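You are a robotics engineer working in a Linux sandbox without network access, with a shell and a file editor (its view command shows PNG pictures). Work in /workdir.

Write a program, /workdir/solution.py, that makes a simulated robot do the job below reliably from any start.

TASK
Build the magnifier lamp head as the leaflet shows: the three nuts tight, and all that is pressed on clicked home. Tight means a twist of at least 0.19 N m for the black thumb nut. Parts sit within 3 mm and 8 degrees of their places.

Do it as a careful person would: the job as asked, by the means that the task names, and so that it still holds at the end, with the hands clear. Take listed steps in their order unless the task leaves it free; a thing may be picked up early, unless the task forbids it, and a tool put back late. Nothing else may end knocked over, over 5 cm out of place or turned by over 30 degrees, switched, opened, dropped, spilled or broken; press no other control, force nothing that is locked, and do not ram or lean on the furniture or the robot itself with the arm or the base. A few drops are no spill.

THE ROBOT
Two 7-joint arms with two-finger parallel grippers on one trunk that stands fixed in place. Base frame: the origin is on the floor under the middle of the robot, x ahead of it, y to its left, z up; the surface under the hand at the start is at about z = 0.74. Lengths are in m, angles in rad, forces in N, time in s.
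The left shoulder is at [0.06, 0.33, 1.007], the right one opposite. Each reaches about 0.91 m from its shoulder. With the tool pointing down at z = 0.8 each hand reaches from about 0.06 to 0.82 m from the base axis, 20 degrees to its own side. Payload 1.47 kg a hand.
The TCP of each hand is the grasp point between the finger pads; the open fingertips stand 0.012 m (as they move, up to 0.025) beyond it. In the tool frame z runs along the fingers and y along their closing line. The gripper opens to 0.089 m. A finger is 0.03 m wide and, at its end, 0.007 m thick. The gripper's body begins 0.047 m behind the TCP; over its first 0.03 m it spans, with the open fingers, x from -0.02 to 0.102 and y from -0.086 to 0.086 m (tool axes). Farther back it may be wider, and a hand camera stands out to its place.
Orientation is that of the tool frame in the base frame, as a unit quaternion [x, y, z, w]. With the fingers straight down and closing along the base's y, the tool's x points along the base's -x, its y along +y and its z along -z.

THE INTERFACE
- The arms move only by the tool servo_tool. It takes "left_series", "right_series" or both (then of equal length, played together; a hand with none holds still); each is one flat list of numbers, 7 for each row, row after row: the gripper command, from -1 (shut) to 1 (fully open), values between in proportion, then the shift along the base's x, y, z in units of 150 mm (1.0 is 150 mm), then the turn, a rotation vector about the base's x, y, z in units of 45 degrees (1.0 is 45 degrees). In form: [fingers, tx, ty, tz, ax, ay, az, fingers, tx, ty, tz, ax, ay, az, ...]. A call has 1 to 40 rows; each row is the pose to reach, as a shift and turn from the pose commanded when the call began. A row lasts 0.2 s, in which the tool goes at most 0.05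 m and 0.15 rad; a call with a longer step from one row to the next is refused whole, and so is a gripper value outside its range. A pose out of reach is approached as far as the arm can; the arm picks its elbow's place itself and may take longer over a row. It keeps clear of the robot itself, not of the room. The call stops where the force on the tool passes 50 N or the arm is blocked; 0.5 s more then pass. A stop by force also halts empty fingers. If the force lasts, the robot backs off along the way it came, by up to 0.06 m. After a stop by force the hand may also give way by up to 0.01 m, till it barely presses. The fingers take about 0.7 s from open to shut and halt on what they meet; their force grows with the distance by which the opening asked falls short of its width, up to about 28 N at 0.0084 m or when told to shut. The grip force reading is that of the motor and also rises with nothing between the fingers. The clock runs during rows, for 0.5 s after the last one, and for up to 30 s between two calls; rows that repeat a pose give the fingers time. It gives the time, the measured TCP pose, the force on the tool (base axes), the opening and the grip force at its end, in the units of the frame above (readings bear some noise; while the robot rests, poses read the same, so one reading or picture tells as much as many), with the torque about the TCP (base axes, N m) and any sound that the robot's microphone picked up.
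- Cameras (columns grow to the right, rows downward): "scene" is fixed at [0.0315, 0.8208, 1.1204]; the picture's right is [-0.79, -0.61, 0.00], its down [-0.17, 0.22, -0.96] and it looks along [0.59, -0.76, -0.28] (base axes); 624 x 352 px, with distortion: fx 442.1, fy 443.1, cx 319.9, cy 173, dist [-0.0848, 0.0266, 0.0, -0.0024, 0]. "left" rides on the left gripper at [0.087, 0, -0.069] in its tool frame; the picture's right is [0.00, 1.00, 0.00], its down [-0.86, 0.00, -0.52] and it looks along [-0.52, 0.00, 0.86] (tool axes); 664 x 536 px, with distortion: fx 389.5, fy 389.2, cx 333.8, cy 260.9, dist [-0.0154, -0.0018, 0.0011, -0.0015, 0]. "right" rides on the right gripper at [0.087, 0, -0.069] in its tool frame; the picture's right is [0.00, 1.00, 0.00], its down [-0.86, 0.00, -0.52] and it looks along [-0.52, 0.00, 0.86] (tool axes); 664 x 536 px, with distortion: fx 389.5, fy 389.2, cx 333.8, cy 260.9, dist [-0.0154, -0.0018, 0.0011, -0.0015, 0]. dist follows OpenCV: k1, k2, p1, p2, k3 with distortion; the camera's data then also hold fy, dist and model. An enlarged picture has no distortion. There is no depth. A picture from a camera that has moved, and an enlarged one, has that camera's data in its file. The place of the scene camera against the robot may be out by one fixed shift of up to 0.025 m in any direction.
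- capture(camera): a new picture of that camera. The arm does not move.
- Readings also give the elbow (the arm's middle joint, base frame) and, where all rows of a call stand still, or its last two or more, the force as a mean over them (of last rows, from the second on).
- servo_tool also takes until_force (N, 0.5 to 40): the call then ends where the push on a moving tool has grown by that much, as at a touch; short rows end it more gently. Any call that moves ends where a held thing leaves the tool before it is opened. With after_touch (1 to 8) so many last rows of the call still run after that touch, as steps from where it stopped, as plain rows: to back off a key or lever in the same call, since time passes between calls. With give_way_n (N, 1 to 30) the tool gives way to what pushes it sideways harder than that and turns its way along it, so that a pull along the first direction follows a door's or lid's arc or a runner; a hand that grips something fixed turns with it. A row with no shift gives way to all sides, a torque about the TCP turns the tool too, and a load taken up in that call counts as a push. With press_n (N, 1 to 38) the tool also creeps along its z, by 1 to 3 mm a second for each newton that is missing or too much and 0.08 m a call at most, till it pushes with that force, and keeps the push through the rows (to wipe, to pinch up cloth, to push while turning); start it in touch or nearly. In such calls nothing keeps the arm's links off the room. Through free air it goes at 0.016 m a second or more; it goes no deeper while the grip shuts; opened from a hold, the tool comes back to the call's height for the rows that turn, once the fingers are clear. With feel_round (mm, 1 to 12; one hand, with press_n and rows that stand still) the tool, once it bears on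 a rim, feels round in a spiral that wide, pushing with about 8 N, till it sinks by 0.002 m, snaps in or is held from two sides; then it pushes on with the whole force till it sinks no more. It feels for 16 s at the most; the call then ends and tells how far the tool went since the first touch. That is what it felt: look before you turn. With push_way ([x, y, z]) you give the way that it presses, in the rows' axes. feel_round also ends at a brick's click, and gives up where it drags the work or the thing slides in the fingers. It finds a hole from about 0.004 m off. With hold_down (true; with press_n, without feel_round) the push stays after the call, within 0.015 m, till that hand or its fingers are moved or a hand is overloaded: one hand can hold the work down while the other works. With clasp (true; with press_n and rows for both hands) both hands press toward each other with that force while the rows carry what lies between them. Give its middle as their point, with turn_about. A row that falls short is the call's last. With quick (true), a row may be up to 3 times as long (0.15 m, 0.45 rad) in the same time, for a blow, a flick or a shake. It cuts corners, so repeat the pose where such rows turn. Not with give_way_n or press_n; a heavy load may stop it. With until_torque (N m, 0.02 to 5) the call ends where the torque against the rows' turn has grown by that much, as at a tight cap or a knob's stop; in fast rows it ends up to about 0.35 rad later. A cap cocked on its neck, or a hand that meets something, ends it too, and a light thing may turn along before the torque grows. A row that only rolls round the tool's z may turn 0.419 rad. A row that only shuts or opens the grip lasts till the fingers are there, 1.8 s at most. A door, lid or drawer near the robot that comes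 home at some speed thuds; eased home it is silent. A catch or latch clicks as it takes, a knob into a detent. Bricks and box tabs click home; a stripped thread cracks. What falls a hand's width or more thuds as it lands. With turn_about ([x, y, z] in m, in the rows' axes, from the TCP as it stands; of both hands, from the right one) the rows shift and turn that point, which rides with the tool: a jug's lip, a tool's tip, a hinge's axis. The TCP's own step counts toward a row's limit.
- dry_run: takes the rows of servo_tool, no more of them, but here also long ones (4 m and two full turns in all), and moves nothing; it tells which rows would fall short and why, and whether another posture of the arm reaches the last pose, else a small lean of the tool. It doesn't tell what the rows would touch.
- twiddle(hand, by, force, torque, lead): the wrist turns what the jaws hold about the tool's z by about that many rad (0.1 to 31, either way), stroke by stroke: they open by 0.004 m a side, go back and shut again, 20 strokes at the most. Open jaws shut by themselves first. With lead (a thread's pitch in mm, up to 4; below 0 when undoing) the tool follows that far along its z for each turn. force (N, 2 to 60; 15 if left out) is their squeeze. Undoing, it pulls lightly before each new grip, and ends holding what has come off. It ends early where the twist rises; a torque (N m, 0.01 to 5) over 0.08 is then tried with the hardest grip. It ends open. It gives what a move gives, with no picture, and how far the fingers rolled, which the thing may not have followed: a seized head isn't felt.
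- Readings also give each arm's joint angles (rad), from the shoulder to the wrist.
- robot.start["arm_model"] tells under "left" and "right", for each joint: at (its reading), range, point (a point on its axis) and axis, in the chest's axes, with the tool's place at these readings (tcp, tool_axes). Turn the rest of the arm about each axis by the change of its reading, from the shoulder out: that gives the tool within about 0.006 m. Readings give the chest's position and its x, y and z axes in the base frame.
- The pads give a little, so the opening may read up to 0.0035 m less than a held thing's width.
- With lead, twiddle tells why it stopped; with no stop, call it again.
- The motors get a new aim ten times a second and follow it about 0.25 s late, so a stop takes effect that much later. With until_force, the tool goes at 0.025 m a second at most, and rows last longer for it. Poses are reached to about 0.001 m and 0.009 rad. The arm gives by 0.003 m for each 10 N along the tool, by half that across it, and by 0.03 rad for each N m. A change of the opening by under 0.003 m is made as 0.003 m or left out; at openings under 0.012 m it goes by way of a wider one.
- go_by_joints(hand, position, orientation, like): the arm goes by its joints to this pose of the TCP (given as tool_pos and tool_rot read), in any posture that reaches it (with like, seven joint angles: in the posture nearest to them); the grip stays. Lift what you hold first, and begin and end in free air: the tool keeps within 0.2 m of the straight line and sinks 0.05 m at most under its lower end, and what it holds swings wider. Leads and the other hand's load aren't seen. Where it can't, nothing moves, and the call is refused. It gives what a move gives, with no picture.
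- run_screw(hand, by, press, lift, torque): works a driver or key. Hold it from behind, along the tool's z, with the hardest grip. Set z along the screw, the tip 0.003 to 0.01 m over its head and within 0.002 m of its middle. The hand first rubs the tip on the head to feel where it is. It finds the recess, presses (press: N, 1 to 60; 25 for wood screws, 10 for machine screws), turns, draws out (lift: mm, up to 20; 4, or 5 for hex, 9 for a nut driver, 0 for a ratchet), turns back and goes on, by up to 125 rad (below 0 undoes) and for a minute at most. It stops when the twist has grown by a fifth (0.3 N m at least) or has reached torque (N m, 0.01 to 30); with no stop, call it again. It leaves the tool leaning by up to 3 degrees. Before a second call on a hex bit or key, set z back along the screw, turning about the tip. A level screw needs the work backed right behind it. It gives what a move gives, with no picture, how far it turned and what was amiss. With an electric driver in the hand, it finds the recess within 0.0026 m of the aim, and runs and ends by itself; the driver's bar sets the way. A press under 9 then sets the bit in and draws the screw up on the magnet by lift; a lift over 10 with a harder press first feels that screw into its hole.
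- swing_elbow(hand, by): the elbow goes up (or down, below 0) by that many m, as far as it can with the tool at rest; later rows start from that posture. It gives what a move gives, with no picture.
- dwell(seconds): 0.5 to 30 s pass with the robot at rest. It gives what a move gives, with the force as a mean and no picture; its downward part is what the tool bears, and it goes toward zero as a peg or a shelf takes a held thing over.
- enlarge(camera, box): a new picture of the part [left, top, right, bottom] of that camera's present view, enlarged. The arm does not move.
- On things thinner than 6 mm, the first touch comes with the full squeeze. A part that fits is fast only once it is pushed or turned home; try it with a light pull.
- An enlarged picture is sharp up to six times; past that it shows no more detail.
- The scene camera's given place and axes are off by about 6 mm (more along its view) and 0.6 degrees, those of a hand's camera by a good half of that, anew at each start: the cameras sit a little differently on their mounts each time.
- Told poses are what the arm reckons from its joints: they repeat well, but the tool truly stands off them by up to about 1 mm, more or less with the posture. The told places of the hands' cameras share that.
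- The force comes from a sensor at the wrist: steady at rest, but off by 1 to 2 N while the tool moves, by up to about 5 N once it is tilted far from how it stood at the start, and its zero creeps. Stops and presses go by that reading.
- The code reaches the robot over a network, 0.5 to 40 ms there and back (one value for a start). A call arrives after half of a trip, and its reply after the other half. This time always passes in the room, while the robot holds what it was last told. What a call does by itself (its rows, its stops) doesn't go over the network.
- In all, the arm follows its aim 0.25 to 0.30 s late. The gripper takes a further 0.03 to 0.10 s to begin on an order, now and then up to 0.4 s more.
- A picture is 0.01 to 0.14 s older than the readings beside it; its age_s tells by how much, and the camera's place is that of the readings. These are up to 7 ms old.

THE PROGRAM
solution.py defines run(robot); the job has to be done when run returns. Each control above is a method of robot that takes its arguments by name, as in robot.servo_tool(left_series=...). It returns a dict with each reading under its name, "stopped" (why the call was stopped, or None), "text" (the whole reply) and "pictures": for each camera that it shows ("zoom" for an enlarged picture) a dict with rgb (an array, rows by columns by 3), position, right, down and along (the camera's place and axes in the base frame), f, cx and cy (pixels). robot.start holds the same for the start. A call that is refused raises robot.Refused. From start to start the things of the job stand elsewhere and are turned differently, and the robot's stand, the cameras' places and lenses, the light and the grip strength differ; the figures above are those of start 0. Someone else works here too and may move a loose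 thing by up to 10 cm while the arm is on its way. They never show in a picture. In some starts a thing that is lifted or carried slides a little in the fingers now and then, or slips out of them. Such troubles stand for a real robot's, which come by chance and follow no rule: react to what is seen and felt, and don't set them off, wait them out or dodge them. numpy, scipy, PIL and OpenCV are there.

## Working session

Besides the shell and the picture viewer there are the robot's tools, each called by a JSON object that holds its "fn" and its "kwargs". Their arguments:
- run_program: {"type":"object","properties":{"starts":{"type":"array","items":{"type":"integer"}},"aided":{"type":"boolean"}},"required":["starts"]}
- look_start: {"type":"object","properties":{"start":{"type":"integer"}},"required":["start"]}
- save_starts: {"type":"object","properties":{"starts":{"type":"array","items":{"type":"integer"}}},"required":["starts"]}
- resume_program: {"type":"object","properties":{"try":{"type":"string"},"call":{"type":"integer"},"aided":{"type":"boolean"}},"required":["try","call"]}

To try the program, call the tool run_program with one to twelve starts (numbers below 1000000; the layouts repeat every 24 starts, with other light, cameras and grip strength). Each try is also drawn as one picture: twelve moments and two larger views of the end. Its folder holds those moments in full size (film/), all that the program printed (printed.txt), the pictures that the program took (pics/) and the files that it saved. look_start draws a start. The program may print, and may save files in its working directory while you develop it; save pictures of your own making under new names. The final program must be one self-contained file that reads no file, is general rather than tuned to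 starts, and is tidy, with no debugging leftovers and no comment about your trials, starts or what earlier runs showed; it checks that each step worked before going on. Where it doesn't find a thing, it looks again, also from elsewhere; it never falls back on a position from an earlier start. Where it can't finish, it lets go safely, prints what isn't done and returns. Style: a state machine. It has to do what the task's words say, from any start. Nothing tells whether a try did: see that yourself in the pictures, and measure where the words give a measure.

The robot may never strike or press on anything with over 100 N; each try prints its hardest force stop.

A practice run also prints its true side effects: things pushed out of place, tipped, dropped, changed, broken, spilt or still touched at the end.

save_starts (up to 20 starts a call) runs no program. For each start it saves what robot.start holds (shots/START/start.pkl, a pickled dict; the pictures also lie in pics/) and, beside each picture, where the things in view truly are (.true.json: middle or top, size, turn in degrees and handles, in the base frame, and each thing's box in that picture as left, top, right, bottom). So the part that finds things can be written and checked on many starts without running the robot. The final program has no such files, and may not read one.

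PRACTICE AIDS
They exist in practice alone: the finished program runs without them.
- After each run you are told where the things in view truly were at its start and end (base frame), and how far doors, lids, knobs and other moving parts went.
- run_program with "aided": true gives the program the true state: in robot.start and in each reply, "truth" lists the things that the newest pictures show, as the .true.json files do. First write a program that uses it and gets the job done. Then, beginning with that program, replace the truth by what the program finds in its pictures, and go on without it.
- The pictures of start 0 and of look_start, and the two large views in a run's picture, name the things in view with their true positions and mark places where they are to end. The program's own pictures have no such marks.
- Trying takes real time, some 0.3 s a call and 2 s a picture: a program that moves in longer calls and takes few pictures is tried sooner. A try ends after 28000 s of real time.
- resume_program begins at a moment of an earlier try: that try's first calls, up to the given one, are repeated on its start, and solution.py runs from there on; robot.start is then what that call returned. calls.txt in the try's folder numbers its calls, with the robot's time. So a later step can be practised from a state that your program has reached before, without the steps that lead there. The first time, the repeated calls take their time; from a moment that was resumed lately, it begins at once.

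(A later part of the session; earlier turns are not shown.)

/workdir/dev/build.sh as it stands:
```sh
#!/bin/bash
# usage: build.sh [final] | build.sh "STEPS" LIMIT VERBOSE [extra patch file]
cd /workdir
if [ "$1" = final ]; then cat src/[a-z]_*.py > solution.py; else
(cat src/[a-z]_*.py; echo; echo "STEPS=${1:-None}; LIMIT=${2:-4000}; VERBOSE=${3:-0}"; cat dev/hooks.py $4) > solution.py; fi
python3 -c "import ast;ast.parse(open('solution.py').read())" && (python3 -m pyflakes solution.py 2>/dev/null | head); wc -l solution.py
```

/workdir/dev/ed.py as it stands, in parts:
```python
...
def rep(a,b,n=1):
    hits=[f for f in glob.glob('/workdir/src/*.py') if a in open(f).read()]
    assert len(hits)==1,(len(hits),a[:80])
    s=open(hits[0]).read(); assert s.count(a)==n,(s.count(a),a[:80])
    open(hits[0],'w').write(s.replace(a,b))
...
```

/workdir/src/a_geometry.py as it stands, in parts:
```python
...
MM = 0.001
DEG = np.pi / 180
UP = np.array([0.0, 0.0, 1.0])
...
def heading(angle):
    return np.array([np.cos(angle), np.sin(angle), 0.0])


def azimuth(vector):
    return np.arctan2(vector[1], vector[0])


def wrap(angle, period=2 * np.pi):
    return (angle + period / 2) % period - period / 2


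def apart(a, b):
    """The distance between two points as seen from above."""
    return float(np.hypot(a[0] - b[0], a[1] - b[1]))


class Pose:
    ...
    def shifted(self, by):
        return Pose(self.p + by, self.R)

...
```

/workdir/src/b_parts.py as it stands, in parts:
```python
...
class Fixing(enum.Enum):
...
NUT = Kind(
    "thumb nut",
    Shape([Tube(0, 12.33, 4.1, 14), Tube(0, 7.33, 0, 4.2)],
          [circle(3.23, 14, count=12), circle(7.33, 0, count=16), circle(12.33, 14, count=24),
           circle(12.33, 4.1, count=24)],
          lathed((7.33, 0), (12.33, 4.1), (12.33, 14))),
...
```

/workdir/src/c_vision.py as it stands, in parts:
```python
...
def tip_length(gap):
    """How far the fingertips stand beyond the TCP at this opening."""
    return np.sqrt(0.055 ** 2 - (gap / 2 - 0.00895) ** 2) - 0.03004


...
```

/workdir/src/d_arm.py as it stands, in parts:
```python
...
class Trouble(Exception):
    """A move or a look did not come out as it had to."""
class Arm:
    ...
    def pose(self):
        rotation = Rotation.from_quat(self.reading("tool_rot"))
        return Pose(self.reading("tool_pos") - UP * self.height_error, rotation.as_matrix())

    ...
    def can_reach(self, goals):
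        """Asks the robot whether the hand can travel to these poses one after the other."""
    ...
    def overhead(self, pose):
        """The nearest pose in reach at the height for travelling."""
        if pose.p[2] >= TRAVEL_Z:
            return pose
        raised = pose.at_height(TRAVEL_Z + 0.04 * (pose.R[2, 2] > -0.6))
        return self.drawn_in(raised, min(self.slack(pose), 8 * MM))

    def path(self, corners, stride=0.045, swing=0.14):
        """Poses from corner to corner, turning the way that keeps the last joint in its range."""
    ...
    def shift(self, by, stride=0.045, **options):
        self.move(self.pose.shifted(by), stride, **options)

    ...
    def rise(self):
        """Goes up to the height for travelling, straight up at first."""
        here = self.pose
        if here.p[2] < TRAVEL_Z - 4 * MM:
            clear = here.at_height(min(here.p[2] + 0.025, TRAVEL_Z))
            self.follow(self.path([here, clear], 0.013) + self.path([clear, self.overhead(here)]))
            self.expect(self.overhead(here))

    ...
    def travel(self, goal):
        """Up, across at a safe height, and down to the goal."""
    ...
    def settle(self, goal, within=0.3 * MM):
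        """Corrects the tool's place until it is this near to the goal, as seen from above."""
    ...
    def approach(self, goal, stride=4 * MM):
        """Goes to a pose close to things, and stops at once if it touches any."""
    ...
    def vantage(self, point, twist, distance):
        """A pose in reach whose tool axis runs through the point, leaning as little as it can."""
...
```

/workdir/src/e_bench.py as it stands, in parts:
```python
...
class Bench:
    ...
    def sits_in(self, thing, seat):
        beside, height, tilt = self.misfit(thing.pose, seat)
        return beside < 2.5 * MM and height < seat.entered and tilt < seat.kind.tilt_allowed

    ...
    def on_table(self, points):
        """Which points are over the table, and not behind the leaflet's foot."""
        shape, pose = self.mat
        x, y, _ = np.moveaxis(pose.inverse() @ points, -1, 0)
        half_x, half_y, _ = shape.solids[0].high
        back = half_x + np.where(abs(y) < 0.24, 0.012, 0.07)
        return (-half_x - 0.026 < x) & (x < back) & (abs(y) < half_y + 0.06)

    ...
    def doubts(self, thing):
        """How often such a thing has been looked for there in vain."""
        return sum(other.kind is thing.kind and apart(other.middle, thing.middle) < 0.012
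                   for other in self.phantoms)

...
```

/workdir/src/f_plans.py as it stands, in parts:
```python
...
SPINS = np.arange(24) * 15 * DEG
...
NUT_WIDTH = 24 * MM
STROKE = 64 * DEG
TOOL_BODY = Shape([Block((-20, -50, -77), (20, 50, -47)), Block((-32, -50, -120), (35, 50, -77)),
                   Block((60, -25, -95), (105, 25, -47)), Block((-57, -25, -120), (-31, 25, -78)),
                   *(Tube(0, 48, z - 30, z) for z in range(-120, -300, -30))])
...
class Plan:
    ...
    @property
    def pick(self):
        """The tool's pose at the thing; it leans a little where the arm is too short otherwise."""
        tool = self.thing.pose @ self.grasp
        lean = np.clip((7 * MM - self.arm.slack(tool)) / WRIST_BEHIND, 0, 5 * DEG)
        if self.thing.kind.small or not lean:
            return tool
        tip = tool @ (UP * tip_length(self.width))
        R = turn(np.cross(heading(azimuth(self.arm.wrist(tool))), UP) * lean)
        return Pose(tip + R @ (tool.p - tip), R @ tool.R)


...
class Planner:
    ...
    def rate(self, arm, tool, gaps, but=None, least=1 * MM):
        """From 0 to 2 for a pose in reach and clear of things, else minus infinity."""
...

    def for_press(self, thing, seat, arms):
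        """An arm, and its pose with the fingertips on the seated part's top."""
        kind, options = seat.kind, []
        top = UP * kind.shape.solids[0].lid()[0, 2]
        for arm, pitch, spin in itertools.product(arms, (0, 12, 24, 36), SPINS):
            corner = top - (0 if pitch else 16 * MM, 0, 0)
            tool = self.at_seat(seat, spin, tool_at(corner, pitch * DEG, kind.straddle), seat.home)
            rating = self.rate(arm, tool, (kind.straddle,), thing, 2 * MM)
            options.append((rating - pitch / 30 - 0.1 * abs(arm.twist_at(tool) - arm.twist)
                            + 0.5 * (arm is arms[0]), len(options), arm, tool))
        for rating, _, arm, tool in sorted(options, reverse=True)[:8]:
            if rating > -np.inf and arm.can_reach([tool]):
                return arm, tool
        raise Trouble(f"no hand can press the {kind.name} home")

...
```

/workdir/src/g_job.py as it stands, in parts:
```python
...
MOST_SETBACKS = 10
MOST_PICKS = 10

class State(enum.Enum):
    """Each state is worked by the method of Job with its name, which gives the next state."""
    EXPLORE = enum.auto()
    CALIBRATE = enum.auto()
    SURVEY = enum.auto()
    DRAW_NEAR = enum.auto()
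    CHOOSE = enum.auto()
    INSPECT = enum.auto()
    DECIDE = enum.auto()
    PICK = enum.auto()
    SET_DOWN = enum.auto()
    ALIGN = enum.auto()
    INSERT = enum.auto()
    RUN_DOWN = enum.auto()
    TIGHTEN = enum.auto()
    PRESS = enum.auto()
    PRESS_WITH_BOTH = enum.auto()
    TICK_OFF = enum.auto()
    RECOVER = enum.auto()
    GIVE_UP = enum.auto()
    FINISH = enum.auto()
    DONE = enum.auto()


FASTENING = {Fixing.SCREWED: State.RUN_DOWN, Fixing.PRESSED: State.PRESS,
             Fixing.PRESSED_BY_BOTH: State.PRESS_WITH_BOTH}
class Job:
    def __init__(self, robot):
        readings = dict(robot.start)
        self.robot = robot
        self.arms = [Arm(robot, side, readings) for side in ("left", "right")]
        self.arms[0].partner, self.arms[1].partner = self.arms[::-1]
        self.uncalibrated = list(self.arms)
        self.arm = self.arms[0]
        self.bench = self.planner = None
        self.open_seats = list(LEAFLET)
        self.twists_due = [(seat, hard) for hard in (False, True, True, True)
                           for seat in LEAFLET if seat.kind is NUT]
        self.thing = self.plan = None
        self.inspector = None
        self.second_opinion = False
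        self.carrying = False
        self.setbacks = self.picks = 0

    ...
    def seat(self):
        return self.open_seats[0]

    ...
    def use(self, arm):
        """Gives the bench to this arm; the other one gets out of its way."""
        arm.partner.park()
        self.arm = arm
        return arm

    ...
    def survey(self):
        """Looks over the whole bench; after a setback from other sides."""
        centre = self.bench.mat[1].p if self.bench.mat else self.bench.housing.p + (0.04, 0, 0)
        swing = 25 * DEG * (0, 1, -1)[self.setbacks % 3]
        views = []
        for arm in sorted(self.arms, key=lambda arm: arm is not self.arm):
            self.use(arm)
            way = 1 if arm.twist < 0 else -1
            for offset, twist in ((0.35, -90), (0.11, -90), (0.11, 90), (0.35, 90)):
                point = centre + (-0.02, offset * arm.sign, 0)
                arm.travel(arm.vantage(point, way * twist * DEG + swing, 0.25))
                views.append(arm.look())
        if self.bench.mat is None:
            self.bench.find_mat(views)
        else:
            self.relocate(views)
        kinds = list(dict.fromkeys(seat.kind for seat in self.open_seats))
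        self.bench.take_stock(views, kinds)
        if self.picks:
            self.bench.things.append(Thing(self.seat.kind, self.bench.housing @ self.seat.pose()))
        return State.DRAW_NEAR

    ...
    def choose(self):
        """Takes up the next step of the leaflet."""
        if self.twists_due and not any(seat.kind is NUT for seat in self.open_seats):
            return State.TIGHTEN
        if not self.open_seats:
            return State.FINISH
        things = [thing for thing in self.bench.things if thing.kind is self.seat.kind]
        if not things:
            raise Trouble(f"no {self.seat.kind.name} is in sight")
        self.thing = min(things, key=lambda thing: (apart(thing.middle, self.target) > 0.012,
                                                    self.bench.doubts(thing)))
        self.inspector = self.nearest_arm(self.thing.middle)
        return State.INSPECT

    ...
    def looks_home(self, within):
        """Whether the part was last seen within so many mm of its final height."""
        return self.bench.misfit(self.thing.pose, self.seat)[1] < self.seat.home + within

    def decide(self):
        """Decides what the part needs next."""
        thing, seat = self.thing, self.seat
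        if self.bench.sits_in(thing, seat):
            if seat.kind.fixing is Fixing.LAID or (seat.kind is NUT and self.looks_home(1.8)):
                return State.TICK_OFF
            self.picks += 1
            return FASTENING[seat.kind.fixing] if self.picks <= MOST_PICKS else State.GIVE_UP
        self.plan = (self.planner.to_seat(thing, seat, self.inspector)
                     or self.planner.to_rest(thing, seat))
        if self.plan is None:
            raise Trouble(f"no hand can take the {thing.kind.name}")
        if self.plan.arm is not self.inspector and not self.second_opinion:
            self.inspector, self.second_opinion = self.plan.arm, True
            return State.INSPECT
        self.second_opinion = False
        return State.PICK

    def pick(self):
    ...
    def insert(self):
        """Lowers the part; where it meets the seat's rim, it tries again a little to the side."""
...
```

```bash
cd /workdir; cat dev/ed.py; cat dev/faults.py; cat /tmp/f1.py | head -30; sed -n 1,259p src/a_geometry.py | grep -n "^def \|^class \|    def "; grep -n "def recognise_small" -A48 src/c_vision.py
```

```text
import glob
def rep(a,b,n=1):
    hits=[f for f in glob.glob('/workdir/src/*.py') if a in open(f).read()]
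    assert len(hits)==1,(len(hits),a[:80])
    s=open(hits[0]).read(); assert s.count(a)==n,(s.count(a),a[:80])
    open(hits[0],'w').write(s.replace(a,b))
def between(a,b,new):
    hits=[f for f in glob.glob('/workdir/src/*.py') if a in open(f).read()]
    assert len(hits)==1,(len(hits),a[:80])
    s=open(hits[0]).read(); assert s.count(a)==1,a
    i=s.index(a); j=s.index(b,i+1) if b else len(s)
    open(hits[0],'w').write(s[:i]+new+s[j:])
# FAULTS: start -> {step index: [(dx, dy) in the housing's frame, ...]}
_align = Job.align
def _fa(s):
    todo = FAULTS.get(_J['start'], {}).get(LEAFLET.index(s.seat), [])
    if todo:
        dx, dy = todo.pop(0); arm = s.arm
        goal = s.goal(s.seat.mouth).shifted(s.bench.housing.R @ (np.array([dx - s.seat.at[0], dy - s.seat.at[1], 0]) * MM))
        arm.travel(arm.overhead(goal)); arm.rest()
        L('  FAULT drop', s.seat.kind.name, dx, dy); arm.grip(s.plan.width + 0.012); arm.rest(); arm.grip(0.0)
    return _align(s)
Job.align = _fa
_tg = Job.tighten
Job.tighten = lambda s: _tg(s) if LEAFLET[5] in s.bench.seated else (s.twists_due.clear(), State.CHOOSE)[1]
FAULTS = {1: {0: [(70, 50), (20, 10)]}, 2: {1: [(30, 20), (-60, -70)]}, 3: {2: [(20, 30), (0, 110)]}, 4: {14: [(110, 30), (40, 60)]}, 6: {16: [(30, 40), (-20, -90)]},
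  7: {6: [(70, 30)], 9: [(0, 0)]}, 8: {12: [(150, 0)], 13: [(80, 0)]}, 10: {15: [(153, 0), (60, -60)]}, 12: {3: [(60, 15), (10, 10)]}}
# FAULTS: start -> {step index: [(dx, dy) in the housing's frame, ...]}
_align = Job.align
def _fa(s):
    todo = FAULTS.get(_J['start'], {}).get(LEAFLET.index(s.seat), [])
    if todo:
        dx, dy = todo.pop(0); arm = s.arm
        goal = s.goal(s.seat.mouth).shifted(s.bench.housing.R @ (np.array([dx - s.seat.at[0], dy - s.seat.at[1], 0]) * MM))
        arm.travel(arm.overhead(goal)); arm.rest()
        L('  FAULT drop', s.seat.kind.name, dx, dy); arm.grip(s.plan.width + 0.012); arm.rest(); arm.grip(0.0)
    return _align(s)
Job.align = _fa
_tg = Job.tighten
Job.tighten = lambda s: _tg(s) if LEAFLET[5] in s.bench.seated else (s.twists_due.clear(), State.CHOOSE)[1]
29:def turn(vector):
33:def turn_vector(matrix):
37:def turn_onto(a, b):
44:def heading(angle):
48:def azimuth(vector):
52:def wrap(angle, period=2 * np.pi):
56:def apart(a, b):
61:class Pose:
64:    def __init__(self, p=(0, 0, 0), R=np.eye(3)):
68:    def __matmul__(self, other):
73:    def inverse(self):
76:    def shifted(self, by):
79:    def at_height(self, z):
82:    def nudged(self, step):
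87:    def yaw(self):
91:    def tilt(self):
95:def level(p=(0, 0, 0), yaw=0.0):
99:def attitude(yaw, pitch=0.0):
104:def lean_and_yaw(R):
110:def pitch_of(R):
114:def slab(start, step, low, high):
121:def signed_distance(beyond):
126:class Block:
129:    def __init__(self, low, high):
132:    def distance(self, points):
135:    def crossed(self, starts, steps):
139:    def skin(self, spacing):
145:    def lid(self):
149:class Tube:
152:    def __init__(self, inner, outer, bottom, top, at=(0, 0)):
157:    def distance(self, points):
162:    def crossed(self, starts, steps):
174:    def skin(self, spacing):
179:    def lid(self):
183:def walls(at, half_x, half_y, thickness, top):
191:def circle(radius, z, at=(0, 0), count=48, arc=(0, 360)):
199:def segment(a, b, count):
205:def rectangle(half_x, half_y, z, at=(0, 0), count=8):
211:def lathed(*profile):
216:def rounded_box(x, y, z, radius):
225:class Shape:
228:    def __init__(self, solids, edges=(), hull=None):
233:    def distance(self, points):
236:    def hides(self, points, eye):
241:    def skin(self, spacing):
245:    def points(self):
249:    def crest(self):
254:    def middle(self):
258:    def radius(self):
388:def recognise_small(views, kind, centre, cover):
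389-    """The fit of a small part near this point, in whatever attitude it lies."""
390-    def fitted(pose, windows=(2, 1.5, 1, 0.7, 0.7)):
391-        return fit(views, kind.shape, pose, (5, 5, 5, 17, 17, 17), windows, cover)
392-
393-    fits = sorted(map(fitted, candidates(views, kind, centre)), key=lambda result: -result.merit)
394-    turns = [turn((angle * DEG, 0, 0)) for angle in (0, 180, *[90, -90] * bool(kind.symmetry))]
395-    pivots = [kind.shape.middle + UP * rise * MM for rise in (0, 2)]
396-    return best_of(fitted(result.pose @ Pose(pivot - R @ pivot, R), (3, 2, 1.5, 1, 0.7, 0.7))
397-                   for result, R, pivot in itertools.product(fits[:2], turns, pivots))
398-
399-
400-def fit_held(view, kind, expected):
401-    """The fit of a held part.  A ring shows enough to be found where it has slid in the pads."""
402-    still = fit([view], kind.shape, expected, (1, 0.5, 1, 1, 4, 1), (1.5, 1, 0.7, 0.7),
403-                axes=view.tool.R)
404-    if still.share > 0.75 or not isinstance(kind.body, Ring):
405-        return still
406-    (_, across, down), pad = view.tool.R.T, view.tool @ (UP * 0.015)
407-    fits = []
408-    for x, z, angle in itertools.product((0, -2, 2, -4, 4, -6, 6), (0, -3, 3, 6), (0, -8, 8)):
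409-        pose = expected.shifted(-pad) @ level(yaw=x / kind.body.radius)
410-        pose = Pose(pad + down * z * MM, turn(across * angle * DEG)) @ pose
411-        fits.append(fit([view], kind.shape, pose, (4,) * 6, (2, 1.5, 1, 0.7, 0.7)))
412-    return best_of([still, *(result for result in fits if result.share > 0.8)])
413-
414-
415-def paint_share(views, kind, pose):
416-    """How much of the part's top has the part's colour in the pictures, were it at this pose."""
417-    points = pose @ kind.shape.solids[0].lid()
418-    samples = np.concatenate([view.sample(view.painted(kind.paint), view.project(points)[None])[0]
419-                              [view.shows(points)] for view in views])
420-    return samples.mean() if len(samples) else 0.0
421-
422-
423-def recognise_large(views, kind, chart, cover, enough, allowed=lambda pose: True):
424-    """The best fit on the chart of a large part that has its colour.
425-
426-    It is sought flat on the mat, and askew if that does not give a fit with enough of a share.
427-    """
428-    yaws = np.arange(36 if kind.symmetry == 2 else 1) * 5 * DEG
429-    spins = np.arange(12 if kind.symmetry == 3 else 1) * 10 * DEG
430-
431-    def fitted(pose):
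432-        return fit(views, kind.shape, pose, (7, 7, 6, 7, 7, 10), (6, 5, 4, 3, 2, 1.5, 1, 0.8, 0.8),
433-                   cover)
434-
435-    def best_from(poses):
436-        poses = (pose for pose in poses if allowed(pose) and paint_share(views, kind, pose) > 0.2)
```

```bash
cd /workdir; cp -r src src_bak_2335; cat > /tmp/e.py <<'EOF'
import sys; sys.path.insert(0,'dev')
from ed import *
rep('''    def for_press(self, thing, seat, arms):
''','''    def for_nudge(self, thing):
        """An arm, its pose with shut fingers beside the thing, and a push toward more room."""
        points = thing.pose @ thing.kind.shape.points
        steps = np.linspace(0, NUDGE_LENGTH, 5)[:, None]
        ways = []
        for angle in SPINS:
            track = thing.middle + steps * heading(angle)
            room = self.bench.room(track, thing, thing.kind.shape.radius + 0.03)
            stretch = min(apart(track[-1], arm.shoulder) for arm in self.arms)
            if room.min() > room[0] - 2 * MM and self.bench.on_table(2 * track[-1] - track[0]):
                ways.append((room[-1] - 0.3 * abs(stretch - 0.5), angle))
        heights = np.arange(points[:, 2].min() + 4 * MM, points[:, 2].max() - 3 * MM, 3 * MM)
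        for _, angle in sorted(ways, reverse=True):
            way = heading(angle)
            behind = thing.middle + way * ((points @ way).min() - thing.middle @ way - 12 * MM)
            for height, arm, side in itertools.product(heights, self.arms, (1, -1)):
                twist = wrap(angle + side * np.pi / 2 - azimuth(behind - arm.shoulder))
                tool = arm.vantage(np.append(behind[:2], height), twist, tip_length(0.0))
                if all(self.rate(arm, tool.shifted(step * way), (0.0,), thing, 1.5 * MM) > -np.inf
                       for step in steps) and arm.can_reach([tool]):
                    return arm, tool, NUDGE_LENGTH * way
        raise Trouble(f"no hand can take or push the {thing.kind.name}")

    def for_press(self, thing, seat, arms):
''')
rep('''STROKE = 64 * DEG
''','''STROKE = 64 * DEG
NUDGE_LENGTH = 40 * MM
''')
rep('''    PICK = enum.auto()
''','''    NUDGE = enum.auto()
    PICK = enum.auto()
''')
rep('''        if self.plan is None:
            raise Trouble(f"no hand can take the {thing.kind.name}")
''','''        if self.plan is None:
            return State.NUDGE
''')
rep('''    def pick(self):
        plan, thing, bench = self.plan, self.thing, self.bench
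        arm, shape = self.use(plan.arm), thing.kind.shape
        self.picks += 1
        if self.picks > MOST_PICKS:
            return State.GIVE_UP
''','''    def nudge(self):
        """Pushes a part that no hand can take to where there is more room."""
        thing = self.thing
        arm, tool, push = self.planner.for_nudge(thing)
        self.use(arm).opening = 0.0
        arm.travel(arm.overhead(tool))
        arm.approach(tool.shifted(0.03 * UP), 0.01)
        arm.settle(tool.shifted(0.03 * UP), 0.7 * MM)
        arm.approach(tool)
        arm.shift(push, until_force=4.5)
        thing.pose = thing.pose.shifted(0.85 * (arm.pose.p - tool.p))
        thing.known = not thing.kind.small
        arm.rise()
        return State.INSPECT

    def pick(self):
        plan, thing, bench = self.plan, self.thing, self.bench
        arm, shape = self.use(plan.arm), thing.kind.shape
''')
rep('''            self.picks += 1
            return FASTENING[seat.kind.fixing] if self.picks <= MOST_PICKS else State.GIVE_UP
        self.plan''','''            self.tries += 1
            return FASTENING[seat.kind.fixing]
        self.plan''')
rep('''        if self.plan is None:
            return State.NUDGE
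        if self.plan.arm is not self.inspector and not self.second_opinion:
            self.inspector, self.second_opinion = self.plan.arm, True
            return State.INSPECT
        self.second_opinion = False
        return State.PICK
''','''        if self.plan and self.plan.arm is not self.inspector and not self.second_opinion:
            self.inspector, self.second_opinion = self.plan.arm, True
            return State.INSPECT
        self.second_opinion = False
        self.tries += 1
        return State.PICK if self.plan else State.NUDGE
''')
rep('''        thing, seat = self.thing, self.seat
        if self.bench.sits_in(thing, seat):
            if seat.kind.fixing is Fixing.LAID or (seat.kind is NUT and self.looks_home(1.8)):
                return State.TICK_OFF
            self.tries += 1
''','''        thing, seat = self.thing, self.seat
        seated = self.bench.sits_in(thing, seat)
        if seated and (seat.kind.fixing is Fixing.LAID or (seat.kind is NUT and self.looks_home(1.8))):
            return State.TICK_OFF
        if self.tries >= MOST_TRIES:
            return State.GIVE_UP
        if seated:
            self.tries += 1
''')
rep('MOST_PICKS = 10','MOST_TRIES = 12')
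rep('self.setbacks = self.picks = 0','self.setbacks = self.tries = 0',2)
rep('''        if self.picks:
''','''        if self.tries:
''')
rep('''        self.thing = min(things, key=lambda thing: (apart(thing.middle, self.target) > 0.012,
                                                    self.bench.doubts(thing)))
''','''        self.thing = min(things, key=lambda thing: (
            apart(thing.middle, self.target) > 0.012, self.bench.doubts(thing),
            apart(thing.middle, self.target) if self.tries else 0))
''')
EOF
python3 /tmp/e.py; grep -n "picks" src/*.py dev/hooks.py; awk 'length>100{print FILENAME": "FNR": "length}' src/*.py
```

```text
src/c_vision.py: 445: 101
src/f_plans.py: 154: 102
src/f_plans.py: 156: 102
src/f_plans.py: 160: 101
src/g_job.py: 255: 103
src/g_job.py: 450: 105
```

```bash
cd /workdir; cat > /tmp/e.py <<'EOF'
import sys; sys.path.insert(0,'dev')
from ed import *
rep('''        seated = self.bench.sits_in(thing, seat)
        if seated and (seat.kind.fixing is Fixing.LAID or (seat.kind is NUT and self.looks_home(1.8))):
''','''        seated, fixing = self.bench.sits_in(thing, seat), seat.kind.fixing
        if seated and (fixing is Fixing.LAID or (fixing is Fixing.SCREWED and self.looks_home(1.8))):
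''')
rep('''            self.tries += 1
            return FASTENING[seat.kind.fixing]
''','''            self.tries += 1
            return FASTENING[fixing]
''')
EOF
python3 /tmp/e.py; nproc; dev/build.sh "{1:[0],2:[0,1],3:[0,1,2],4:[14],6:[16],7:[6,7,8,9],8:[12,13],10:[14,15],12:[0,1,2,3]}" 1300 0 /tmp/f1.py; cat dev/lg.sh
```

```text
2
2588 solution.py
#!/bin/bash
# lg.sh run from to
awk -v a=${2:-0} -v b=${3:-99999} '$1>=a && $1<=b' /workdir/runs/$1/log.txt | grep -v "CHOOSE\|DRAW_NEAR\|DECIDE\|RECOVER\|CALIBRATE\|TICK_OFF\|fit pick\|fit recognise\|stopped in row.*TOUCH" | sed 's/np.float64//g; s/array//g; s/  */ /g; s/elbow/e/' | cut -c1-${4:-190}
```

{"fn": "run_program", "kwargs": {"starts": [1,2,3,4,6,7,8,10,12], "aided": true}}

```text
start 1: the program ran to its end; ended at 413 s after 290 calls; force stops 0; side effects: none; picture: runs/037_start1/film.png
truly, at the start (base frame, m): cushion ring middle [0.789, -0.276, 0.754], turned -128.0 degrees; magnifier lens middle [0.636, -0.3, 0.757], turned -66.0 degrees; clamp ring middle [0.741, -0.133, 0.756], turned -90.0 degrees; black thumb nut middle [0.541, -0.093, 0.757], turned 5.0 degrees; black thumb nut middle [0.476, 0.037, 0.749], turned 29.0 degrees; black thumb nut middle [0.63, -0.188, 0.757], turned 158.0 degrees; yellow bulb unit middle [0.564, 0.212, 0.759], turned -55.0 degrees; yellow bulb unit middle [0.488, 0.293, 0.759], turned -17.0 degrees; yellow bulb unit middle [0.522, 0.344, 0.759], turned -173.0 degrees; purple bulb unit middle [0.565, 0.258, 0.759], turned 56.0 degrees; purple bulb unit middle [0.496, 0.422, 0.759], turned -84.0 degrees; purple bulb unit middle [0.472, 0.343, 0.749], turned -66.0 degrees; lamp driver middle [0.63, -0.093, 0.76], turned -118.0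 degrees; red plug-in fuse middle [0.548, -0.252, 0.755], turned -62.0 degrees; neck hood middle [0.769, 0.137, 0.768], turned -90.0 degrees; dimmer knob middle [0.769, -0.021, 0.758], turned -90.0 degrees
truly, at the end (base frame, m): cushion ring middle [0.606, 0.058, 0.762], turned -81.0 degrees; clamp ring middle [0.741, -0.133, 0.756], turned -90.0 degrees; black thumb nut middle [0.541, -0.093, 0.757], turned 5.0 degrees; black thumb nut middle [0.476, 0.037, 0.749], turned 29.0 degrees; black thumb nut middle [0.63, -0.188, 0.757], turned 158.0 degrees; yellow bulb unit middle [0.564, 0.212, 0.759], turned -55.0 degrees; yellow bulb unit middle [0.488, 0.293, 0.759], turned -17.0 degrees; yellow bulb unit middle [0.522, 0.344, 0.759], turned -173.0 degrees; purple bulb unit middle [0.565, 0.258, 0.759], turned 56.0 degrees; purple bulb unit middle [0.496, 0.422, 0.759], turned -84.0 degrees; purple bulb unit middle [0.472, 0.343, 0.749], turned -66.0 degrees; lamp driver middle [0.63, -0.093, 0.76], turned -118.0 degrees; neck hood middle [0.769, 0.137, 0.768], turned -90.0 degrees; dimmer knob middle [0.769, -0.021, 0.758], turned -90.0 degrees; diffuser ring middle [0.696, 0.319, 0.759], turned -90.0 degrees
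ALIGN: the fingers hold 0.0 mm, not the cushion ring
ALIGN: the fingers hold 0.0 mm, not the cushion ring
open 0 slack 0
time 412.8 calls 290 views 65

start 2: the program ran to its end; ended at 523 s after 396 calls; force stops 0; side effects: none; picture: runs/037_start2/film.png
truly, at the start (base frame, m): cushion ring middle [0.746, -0.273, 0.754], turned -90.0 degrees; magnifier lens middle [0.601, -0.279, 0.757], turned 58.0 degrees; clamp ring middle [0.741, -0.133, 0.756], turned -90.0 degrees; black thumb nut middle [0.471, -0.248, 0.752], turned -90.0 degrees; black thumb nut middle [0.531, -0.143, 0.757], turned -90.0 degrees; black thumb nut middle [0.502, -0.185, 0.757], turned -54.0 degrees; yellow bulb unit middle [0.567, 0.191, 0.759], turned -72.0 degrees; yellow bulb unit middle [0.495, 0.474, 0.749], turned 31.0 degrees; yellow bulb unit middle [0.468, 0.436, 0.749], turned 89.0 degrees; purple bulb unit middle [0.466, 0.089, 0.749], turned 167.0 degrees; purple bulb unit middle [0.537, 0.467, 0.749], turned 92.0 degrees; purple bulb unit middle [0.521, 0.388, 0.759], turned 19.0 degrees; lamp driver middle [0.828, -0.268, 0.756], turned 121.0 degrees; red plug-in fuse middle [0.498, -0.301, 0.755], turned 154.0 degrees; neck hood middle [0.769, 0.137, 0.768], turned -90.0 degrees; dimmer knob middle [0.769, -0.021, 0.758], turned -90.0 degrees
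truly, at the end (base frame, m): cushion ring middle [0.606, 0.057, 0.762], turned -60.0 degrees; magnifier lens middle [0.606, 0.057, 0.774], turned 155.0 degrees; clamp ring middle [0.741, -0.133, 0.756], turned -90.0 degrees; black thumb nut middle [0.531, -0.143, 0.757], turned -90.0 degrees; black thumb nut middle [0.502, -0.185, 0.757], turned -54.0 degrees; yellow bulb unit middle [0.567, 0.191, 0.759], turned -72.0 degrees; yellow bulb unit middle [0.495, 0.474, 0.749], turned 31.0 degrees; yellow bulb unit middle [0.468, 0.436, 0.749], turned 89.0 degrees; purple bulb unit middle [0.466, 0.089, 0.749], turned 167.0 degrees; purple bulb unit middle [0.537, 0.467, 0.749], turned 92.0 degrees; purple bulb unit middle [0.521, 0.388, 0.759], turned 19.0 degrees; lamp driver middle [0.828, -0.268, 0.756], turned 120.0 degrees; neck hood middle [0.769, 0.137, 0.768], turned -90.0 degrees; dimmer knob middle [0.769, -0.021, 0.758], turned -90.0 degrees; diffuser ring middle [0.725, 0.41, 0.759], turned 174.0 degrees
ALIGN: the fingers hold 0.0 mm, not the magnifier lens
ALIGN: the fingers hold 0.0 mm, not the magnifier lens
open 0 slack 0
time 523.3 calls 396 views 87

start 3: the program ran to its end; ended at 694 s after 520 calls; force stops 0; side effects: none; picture: runs/037_start3/film.png
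truly, at the start (base frame, m): cushion ring middle [0.785, -0.181, 0.754], turned 164.0 degrees; magnifier lens middle [0.621, -0.173, 0.757], turned -90.0 degrees; clamp ring middle [0.741, -0.033, 0.756], turned -90.0 degrees; black thumb nut middle [0.503, 0.025, 0.757], turned 44.0 degrees; black thumb nut middle [0.531, -0.043, 0.757], turned -90.0 degrees; black thumb nut middle [0.504, -0.104, 0.757], turned -65.0 degrees; yellow bulb unit middle [0.648, 0.307, 0.759], turned -165.0 degrees; yellow bulb unit middle [0.505, 0.402, 0.759], turned -180.0 degrees; yellow bulb unit middle [0.466, 0.391, 0.749], turned -95.0 degrees; purple bulb unit middle [0.496, 0.519, 0.759], turned -160.0 degrees; purple bulb unit middle [0.539, 0.473, 0.759], turned -27.0 degrees; purple bulb unit middle [0.49, 0.582, 0.749], turned 8.0 degrees; lamp driver middle [0.594, 0.021, 0.76], turned 30.0 degrees; red plug-in fuse middle [0.606, -0.068, 0.759], turned -90.0 degrees; neck hood middle [0.769, 0.237, 0.768], turned -90.0 degrees; dimmer knob middle [0.645, -0.034, 0.758], turned -127.0 degrees
truly, at the end (base frame, m): cushion ring middle [0.605, 0.157, 0.762], turned -164.0 degrees; magnifier lens middle [0.606, 0.157, 0.774], turned -60.0 degrees; clamp ring middle [0.617, 0.157, 0.788], turned -90.0 degrees; black thumb nut middle [0.503, 0.025, 0.757], turned 44.0 degrees; black thumb nut middle [0.531, -0.043, 0.757], turned -90.0 degrees; black thumb nut middle [0.504, -0.104, 0.757], turned -65.0 degrees; yellow bulb unit middle [0.648, 0.308, 0.759], turned -165.0 degrees; yellow bulb unit middle [0.505, 0.402, 0.759], turned -180.0 degrees; yellow bulb unit middle [0.466, 0.391, 0.749], turned -95.0 degrees; purple bulb unit middle [0.496, 0.519, 0.759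], turned -160.0 degrees; purple bulb unit middle [0.539, 0.473, 0.759], turned -27.0 degrees; purple bulb unit middle [0.49, 0.582, 0.749], turned 8.0 degrees; lamp driver middle [0.594, 0.021, 0.76], turned 30.0 degrees; red plug-in fuse middle [0.606, -0.068, 0.759], turned -90.0 degrees; neck hood middle [0.769, 0.237, 0.768], turned -90.0 degrees; dimmer knob middle [0.645, -0.034, 0.758], turned -127.0 degrees
PICK: the right hand did not get where it was sent
ALIGN: the fingers hold 0.0 mm, not the clamp ring
ALIGN: the fingers hold 0.0 mm, not the clamp ring
open 0 slack 0
time 694.2 calls 520 views 110

start 4: the program ran to its end; ended at 592 s after 416 calls; force stops 0; side effects: lamp hood is still touched; picture: runs/037_start4/film.png
truly, at the start (base frame, m): cushion ring middle [0.74, -0.235, 0.754], turned 90.0 degrees; magnifier lens middle [0.621, -0.223, 0.757], turned -90.0 degrees; clamp ring middle [0.741, -0.083, 0.756], turned -90.0 degrees; black thumb nut middle [0.561, -0.04, 0.757], turned -86.0 degrees; black thumb nut middle [0.569, -0.305, 0.749], turned 17.0 degrees; black thumb nut middle [0.606, -0.126, 0.757], turned -21.0 degrees; yellow bulb unit middle [0.539, 0.247, 0.759], turned -90.0 degrees; yellow bulb unit middle [0.647, 0.504, 0.759], turned -136.0 degrees; yellow bulb unit middle [0.488, 0.237, 0.759], turned 155.0 degrees; purple bulb unit middle [0.473, 0.334, 0.749], turned 47.0 degrees; purple bulb unit middle [0.496, 0.463, 0.759], turned -162.0 degrees; purple bulb unit middle [0.489, 0.375, 0.759], turned -97.0 degrees; lamp driver middle [0.466, -0.096, 0.75], turned 80.0 degrees; red plug-in fuse middle [0.537, -0.099, 0.755], turned -1.0 degrees; neck hood middle [0.769, 0.187, 0.768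], turned -90.0 degrees; dimmer knob middle [0.474, 0.099, 0.752], turned -12.0 degrees
truly, at the end (base frame, m): cushion ring middle [0.74, -0.235, 0.754], turned 90.0 degrees; magnifier lens middle [0.621, -0.223, 0.757], turned -90.0 degrees; clamp ring middle [0.741, -0.083, 0.756], turned -90.0 degrees; black thumb nut middle [0.561, -0.04, 0.757], turned -86.0 degrees; black thumb nut middle [0.569, -0.305, 0.749], turned 17.0 degrees; black thumb nut middle [0.606, -0.126, 0.757], turned -21.0 degrees; yellow bulb unit middle [0.539, 0.247, 0.759], turned -90.0 degrees; yellow bulb unit middle [0.647, 0.504, 0.759], turned -136.0 degrees; yellow bulb unit middle [0.488, 0.237, 0.759], turned 155.0 degrees; purple bulb unit middle [0.473, 0.334, 0.749], turned 47.0 degrees; purple bulb unit middle [0.496, 0.463, 0.759], turned -162.0 degrees; purple bulb unit middle [0.489, 0.375, 0.759], turned -97.0 degrees; lamp driver middle [0.466, -0.096, 0.75], turned 80.0 degrees; red plug-in fuse middle [0.537, -0.099, 0.755], turned -1.0 degrees; neck hood middle [0.309, 0.448, 0.98], turned 139.0 degrees; dimmer knob middle [0.474, 0.099, 0.752], turned -13.0 degrees
ALIGN: the fingers hold 0.0 mm, not the neck hood
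ALIGN: the fingers hold 0.0 mm, not the neck hood
CHOOSE: no neck hood is in sight
CHOOSE: no neck hood is in sight
INSERT: the left hand is held up on its way
open 1 slack 0
time 591.6 calls 416 views 95

start 6: the program ran to its end; ended at 454 s after 308 calls; force stops 0; side effects: none; picture: runs/037_start6/film.png
truly, at the start (base frame, m): cushion ring middle [0.746, -0.323, 0.754], turned -90.0 degrees; magnifier lens middle [0.621, -0.323, 0.757], turned -90.0 degrees; clamp ring middle [0.741, -0.183, 0.756], turned -90.0 degrees; black thumb nut middle [0.475, -0.174, 0.749], turned 50.0 degrees; black thumb nut middle [0.603, -0.193, 0.757], turned -157.0 degrees; black thumb nut middle [0.541, -0.355, 0.757], turned 42.0 degrees; yellow bulb unit middle [0.539, 0.147, 0.759], turned -90.0 degrees; yellow bulb unit middle [0.467, 0.398, 0.749], turned 169.0 degrees; yellow bulb unit middle [0.498, 0.25, 0.759], turned -108.0 degrees; purple bulb unit middle [0.473, -0.125, 0.749], turned 92.0 degrees; purple bulb unit middle [0.466, 0.353, 0.749], turned -88.0 degrees; purple bulb unit middle [0.558, 0.398, 0.759], turned 131.0 degrees; lamp driver middle [0.469, 0.104, 0.75], turned 2.0 degrees; red plug-in fuse middle [0.569, -0.251, 0.755], turned 119.0 degrees; neck hood middle [0.769, 0.087, 0.768], turned -90.0 degrees; dimmer knob middle [0.769, -0.071, 0.758], turned -90.0 degrees
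truly, at the end (base frame, m): cushion ring middle [0.746, -0.323, 0.754], turned -90.0 degrees; clamp ring middle [0.741, -0.183, 0.756], turned -90.0 degrees; black thumb nut middle [0.475, -0.174, 0.749], turned 50.0 degrees; black thumb nut middle [0.603, -0.193, 0.757], turned -157.0 degrees; black thumb nut middle [0.541, -0.355, 0.757], turned 42.0 degrees; yellow bulb unit middle [0.539, 0.147, 0.759], turned -90.0 degrees; yellow bulb unit middle [0.467, 0.398, 0.749], turned 169.0 degrees; yellow bulb unit middle [0.498, 0.25, 0.759], turned -108.0 degrees; purple bulb unit middle [0.473, -0.125, 0.749], turned 92.0 degrees; purple bulb unit middle [0.466, 0.353, 0.749], turned -88.0 degrees; purple bulb unit middle [0.558, 0.398, 0.759], turned 131.0 degrees; lamp driver middle [0.469, 0.104, 0.75], turned 2.0 degrees; red plug-in fuse middle [0.569, -0.251, 0.755], turned 119.0 degrees; neck hood middle [0.769, 0.087, 0.768], turned -90.0 degrees; dimmer knob middle [0.769, -0.071, 0.758], turned -90.0 degrees; diffuser ring middle [0.606, 0.007, 0.782], turned -115.0 degrees
ALIGN: the fingers hold 0.0 mm, not the diffuser ring
ALIGN: the fingers hold 0.0 mm, not the diffuser ring
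open 0 slack 0
time 453.7 calls 308 views 69

start 7: the program ran to its end; ended at 948 s after 692 calls; force stops 0; side effects: none; picture: runs/037_start7/film.png
truly, at the start (base frame, m): cushion ring middle [0.746, -0.223, 0.754], turned -90.0 degrees; magnifier lens middle [0.621, -0.223, 0.757], turned -90.0 degrees; clamp ring middle [0.676, -0.082, 0.756], turned 105.0 degrees; black thumb nut middle [0.576, -0.033, 0.757], turned 179.0 degrees; black thumb nut middle [0.489, -0.085, 0.757], turned 165.0 degrees; black thumb nut middle [0.531, -0.202, 0.757], turned 19.0 degrees; yellow bulb unit middle [0.648, 0.239, 0.759], turned 52.0 degrees; yellow bulb unit middle [0.459, 0.08, 0.749], turned 85.0 degrees; yellow bulb unit middle [0.506, 0.41, 0.759], turned -29.0 degrees; purple bulb unit middle [0.56, 0.337, 0.759], turned 26.0 degrees; purple bulb unit middle [0.557, 0.525, 0.749], turned 17.0 degrees; purple bulb unit middle [0.465, 0.305, 0.749], turned 100.0 degrees; lamp driver middle [0.774, -0.305, 0.757], turned 118.0 degrees; red plug-in fuse middle [0.572, -0.15, 0.755], turned 106.0 degrees; neck hood middle [0.769, 0.187, 0.768], turned -90.0 degrees; dimmer knob middle [0.798, -0.033, 0.758], turned 179.0 degrees
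truly, at the end (base frame, m): cushion ring middle [0.746, -0.223, 0.754], turned -90.0 degrees; magnifier lens middle [0.621, -0.223, 0.757], turned -90.0 degrees; clamp ring middle [0.676, -0.082, 0.756], turned 105.0 degrees; black thumb nut middle [0.576, -0.033, 0.757], turned 179.0 degrees; black thumb nut middle [0.489, -0.085, 0.757], turned 165.0 degrees; black thumb nut middle [0.531, -0.202, 0.757], turned 19.0 degrees; yellow bulb unit middle [0.679, 0.149, 0.767], turned 52.0 degrees; yellow bulb unit middle [0.629, 0.025, 0.767], turned 55.0 degrees; yellow bulb unit middle [0.533, 0.149, 0.767], turned -56.0 degrees; purple bulb unit middle [0.56, 0.337, 0.759], turned 26.0 degrees; purple bulb unit middle [0.557, 0.525, 0.749], turned 17.0 degrees; purple bulb unit middle [0.465, 0.305, 0.749], turned 100.0 degrees; lamp driver middle [0.774, -0.305, 0.757], turned 118.0 degrees; red plug-in fuse middle [0.572, -0.15, 0.755], turned 106.0 degrees; neck hood middle [0.769, 0.187, 0.768], turned -90.0 degrees; dimmer knob middle [0.798, -0.033, 0.758], turned 179.0 degrees
ALIGN: the fingers hold 0.0 mm, not the yellow bulb unit
DECIDE: no hand can get to the seat of the yellow bulb unit
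DECIDE: no hand can get to the seat of the yellow bulb unit
INSPECT: the yellow bulb unit is not where it was
NUDGE: no hand can take or push the yellow bulb unit
NUDGE: no hand can take or push the yellow bulb unit
NUDGE: no hand can take or push the yellow bulb unit
NUDGE: no hand can take or push the yellow bulb unit
open 2 slack 0
time 948.3 calls 692 views 164

start 8: the program ran to its end; ended at 545 s after 387 calls; force stops 0; side effects: none; picture: runs/037_start8/film.png
truly, at the start (base frame, m): cushion ring middle [0.746, -0.273, 0.754], turned -90.0 degrees; magnifier lens middle [0.497, -0.283, 0.757], turned -24.0 degrees; clamp ring middle [0.741, -0.133, 0.756], turned -90.0 degrees; black thumb nut middle [0.473, 0.02, 0.747], turned 141.0 degrees; black thumb nut middle [0.626, -0.322, 0.757], turned -40.0 degrees; black thumb nut middle [0.644, -0.157, 0.757], turned 68.0 degrees; yellow bulb unit middle [0.539, 0.197, 0.759], turned -90.0 degrees; yellow bulb unit middle [0.539, 0.362, 0.759], turned 54.0 degrees; yellow bulb unit middle [0.468, 0.326, 0.749], turned 91.0 degrees; purple bulb unit middle [0.476, 0.283, 0.749], turned -104.0 degrees; purple bulb unit middle [0.628, 0.477, 0.749], turned 125.0 degrees; purple bulb unit middle [0.499, 0.377, 0.759], turned -47.0 degrees; lamp driver middle [0.566, -0.136, 0.76], turned -33.0 degrees; red plug-in fuse middle [0.641, -0.235, 0.755], turned -127.0 degrees; neck hood middle [0.769, 0.137, 0.768], turned -90.0 degrees; dimmer knob middle [0.769, -0.021, 0.758], turned -90.0 degrees
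truly, at the end (base frame, m): cushion ring middle [0.746, -0.273, 0.754], turned -90.0 degrees; magnifier lens middle [0.497, -0.283, 0.757], turned -24.0 degrees; clamp ring middle [0.741, -0.133, 0.756], turned -90.0 degrees; black thumb nut middle [0.473, 0.02, 0.747], turned 141.0 degrees; black thumb nut middle [0.626, -0.322, 0.757], turned -40.0 degrees; black thumb nut middle [0.644, -0.157, 0.757], turned 68.0 degrees; yellow bulb unit middle [0.539, 0.197, 0.759], turned -90.0 degrees; yellow bulb unit middle [0.539, 0.362, 0.759], turned 54.0 degrees; yellow bulb unit middle [0.468, 0.326, 0.749], turned 91.0 degrees; purple bulb unit middle [0.476, 0.283, 0.749], turned -104.0 degrees; purple bulb unit middle [0.628, 0.477, 0.749], turned 125.0 degrees; purple bulb unit middle [0.499, 0.377, 0.759], turned -47.0 degrees; lamp driver middle [0.566, -0.136, 0.76], turned -33.0 degrees; red plug-in fuse middle [0.836, 0.091, 0.75], turned -91.0 degrees; neck hood middle [0.769, 0.137, 0.768], turned -90.0 degrees; dimmer knob middle [0.769, -0.021, 0.758], turned -90.0 degrees
ALIGN: the fingers hold 0.0 mm, not the fuse
NUDGE: no hand can take or push the fuse
NUDGE: no hand can take or push the fuse
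NUDGE: no hand can take or push the fuse
NUDGE: no hand can take or push the fuse
open 2 slack 0
time 544.6 calls 387 views 94

start 10: the program ran to its end; ended at 550 s after 403 calls; force stops 0; side effects: none; picture: runs/037_start10/film.png
truly, at the start (base frame, m): cushion ring middle [0.76, -0.275, 0.754], turned 3.0 degrees; magnifier lens middle [0.563, -0.289, 0.757], turned 10.0 degrees; clamp ring middle [0.741, -0.133, 0.756], turned -90.0 degrees; black thumb nut middle [0.632, -0.097, 0.757], turned 135.0 degrees; black thumb nut middle [0.476, -0.078, 0.749], turned -2.0 degrees; black thumb nut middle [0.644, -0.245, 0.757], turned 64.0 degrees; yellow bulb unit middle [0.539, 0.197, 0.759], turned -90.0 degrees; yellow bulb unit middle [0.499, 0.311, 0.759], turned 55.0 degrees; yellow bulb unit middle [0.668, 0.467, 0.749], turned 1.0 degrees; purple bulb unit middle [0.511, 0.247, 0.759], turned 145.0 degrees; purple bulb unit middle [0.502, 0.404, 0.759], turned -90.0 degrees; purple bulb unit middle [0.499, 0.21, 0.759], turned 13.0 degrees; lamp driver middle [0.46, -0.136, 0.753], turned 111.0 degrees; red plug-in fuse middle [0.626, -0.15, 0.755], turned 171.0 degrees; neck hood middle [0.769, 0.137, 0.768], turned -90.0 degrees; dimmer knob middle [0.769, -0.021, 0.758], turned -90.0 degrees
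truly, at the end (base frame, m): cushion ring middle [0.76, -0.275, 0.754], turned 3.0 degrees; clamp ring middle [0.741, -0.133, 0.756], turned -90.0 degrees; black thumb nut middle [0.632, -0.097, 0.757], turned 135.0 degrees; black thumb nut middle [0.476, -0.078, 0.749], turned -2.0 degrees; yellow bulb unit middle [0.539, 0.197, 0.759], turned -90.0 degrees; yellow bulb unit middle [0.499, 0.311, 0.759], turned 55.0 degrees; yellow bulb unit middle [0.668, 0.467, 0.749], turned 1.0 degrees; purple bulb unit middle [0.511, 0.247, 0.759], turned 145.0 degrees; purple bulb unit middle [0.502, 0.404, 0.759], turned -90.0 degrees; purple bulb unit middle [0.499, 0.21, 0.759], turned 13.0 degrees; lamp driver middle [0.46, -0.136, 0.753], turned 111.0 degrees; red plug-in fuse middle [0.626, -0.15, 0.755], turned 171.0 degrees; neck hood middle [0.749, 0.057, 0.777], turned -90.0 degrees; dimmer knob middle [0.827, 0.227, 0.751], turned -95.0 degrees; diffuser ring middle [0.706, 0.31, 0.759], turned -179.0 degrees; blue plug middle [0.58, -0.539, 0.746], turned 90.0 degrees
ALIGN: the fingers hold 0.0 mm, not the dimmer knob
NUDGE: no hand can take or push the dimmer knob
NUDGE: no hand can take or push the dimmer knob
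NUDGE: no hand can take or push the dimmer knob
NUDGE: no hand can take or push the dimmer knob
open 1 slack 0
time 550.2 calls 403 views 101

start 12: the program ran to its end; ended at 1155 s after 923 calls; force stops 0; side effects: none; picture: runs/037_start12/film.png
truly, at the start (base frame, m): cushion ring middle [0.646, -0.373, 0.754], turned -90.0 degrees; magnifier lens middle [0.525, -0.404, 0.757], turned 6.0 degrees; clamp ring middle [0.641, -0.233, 0.756], turned -90.0 degrees; black thumb nut middle [0.37, -0.193, 0.752], turned -102.0 degrees; black thumb nut middle [0.632, -0.459, 0.747], turned -79.0 degrees; black thumb nut middle [0.439, -0.34, 0.757], turned 3.0 degrees; yellow bulb unit middle [0.439, 0.097, 0.759], turned -90.0 degrees; yellow bulb unit middle [0.455, 0.271, 0.759], turned -136.0 degrees; yellow bulb unit middle [0.431, 0.366, 0.749], turned -147.0 degrees; purple bulb unit middle [0.379, 0.363, 0.749], turned -123.0 degrees; purple bulb unit middle [0.4, 0.317, 0.759], turned -33.0 degrees; purple bulb unit middle [0.367, 0.223, 0.749], turned 82.0 degrees; lamp driver middle [0.374, -0.263, 0.757], turned 134.0 degrees; red plug-in fuse middle [0.449, -0.384, 0.755], turned 20.0 degrees; neck hood middle [0.669, 0.037, 0.768], turned -90.0 degrees; dimmer knob middle [0.669, -0.121, 0.758], turned -90.0 degrees
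truly, at the end (base frame, m): magnifier lens middle [0.506, -0.043, 0.774], turned 49.0 degrees; clamp ring middle [0.517, -0.044, 0.789], turned -90.0 degrees; black thumb nut middle [0.516, -0.034, 0.781], turned 16.0 degrees; black thumb nut middle [0.543, 0.029, 0.77], turned -104.0 degrees; black thumb nut middle [0.566, -0.044, 0.792], turned 19.0 degrees; yellow bulb unit middle [0.439, 0.097, 0.759], turned -90.0 degrees; yellow bulb unit middle [0.455, 0.271, 0.759], turned -136.0 degrees; yellow bulb unit middle [0.431, 0.366, 0.749], turned -147.0 degrees; purple bulb unit middle [0.379, 0.363, 0.749], turned -123.0 degrees; purple bulb unit middle [0.4, 0.317, 0.759], turned -33.0 degrees; purple bulb unit middle [0.367, 0.223, 0.749], turned 82.0 degrees; lamp driver middle [0.373, -0.263, 0.756], turned 134.0 degrees; red plug-in fuse middle [0.449, -0.384, 0.755], turned 20.0 degrees; neck hood middle [0.669, 0.037, 0.768], turned -90.0 degrees; dimmer knob middle [0.669, -0.121, 0.758], turned -90.0 degrees; diffuser ring middle [0.596, 0.219, 0.759], turned -90.0 degrees
ALIGN: the fingers hold 0.0 mm, not the thumb nut
ALIGN: the fingers hold 0.0 mm, not the thumb nut
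open 0 slack 0
time 1155.4 calls 923 views 148
```

```bash
cd /workdir; grep -h "height error" runs/037_*/log.txt | awk '{printf "%s %s; ", $4,$5}'; echo; grep -c JOINTS runs/037_*/log.txt | tr '\n' ' '; echo; grep -n -B8 -A3 "did not get where" runs/037_start3/log.txt | cut -c1-220
```

```text
left -0.6; right 0.4; left -0.1; right 0.3; left -0.2; right -2.1; left 0.4; right 0.5; left 0.1; right 0.4; left 0.4; right 0.2; left 0.8; right -0.1; left -0.3; right -0.3; left -1.0; right 0.4; 
runs/037_start1/log.txt:0 runs/037_start10/log.txt:0 runs/037_start12/log.txt:0 runs/037_start2/log.txt:0 runs/037_start3/log.txt:0 runs/037_start4/log.txt:0 runs/037_start6/log.txt:0 runs/037_start7/log.txt:0 runs/037_start8/log.txt:0 
37-  205.5    swing right [0.22, -0.2209, 1.2331] 103 None
38-  214.3   fit recognise [36, 37, 38] 419/432 moved [-0.2 -0.4  0.2] [-0.4  1.   0.1] at [ 621.  -172.8  757.7]
39-  214.3   recognise magnifier lens [36, 37, 38] (array([ 621. , -172.8,  757.7]), 0.0, np.float64(4.3)) was [ 621.2 -172.4  757.5] TRUE [ 621. -173.  757.] T0 y-90.0 0.1s
40-  214.3 DECIDE magnifier lens #169 r tw 110/115 elbow 1.24 [ 0.1  0.2 -0.1]
41-  214.3   plan right merit 4.58 w 7 pick [ 580.1 -175.9  782.9] pitch 0 twist 78 spin 30 rest None 0.4s
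42-  214.3 PICK magnifier lens #170 r tw 110/115 elbow 1.24 [ 0.1  0.2 -0.1]
43-  221.0   fit pick [39] 129/129 moved [0.  0.1 0.1] [-0.1 -0.1 -0.1] at [ 621.  -172.7  757.8]
44-  233.2    #188 r {} [ 579.8 -176.6  863.1] F [0.0, 0.0, -0.1] Tz -0.01 gap 0.0 stopped in row 4 (right hand): the held thing left the tool; the commanded pose is now the measured one
45:  234.6 TROUBLE the right hand did not get where it was sent
46-  234.6 RECOVER magnifier lens #188 r tw 76/78 elbow 1.26 [ 0.2  0.1 -0. ]
47-  234.6 CALIBRATE magnifier lens #188 r tw 76/78 elbow 1.26 [ 0.2  0.1 -0. ]
48-  234.6 SURVEY magnifier lens #188 r tw 76/78 elbow 1.26 [ 0.2  0.1 -0. ]
```

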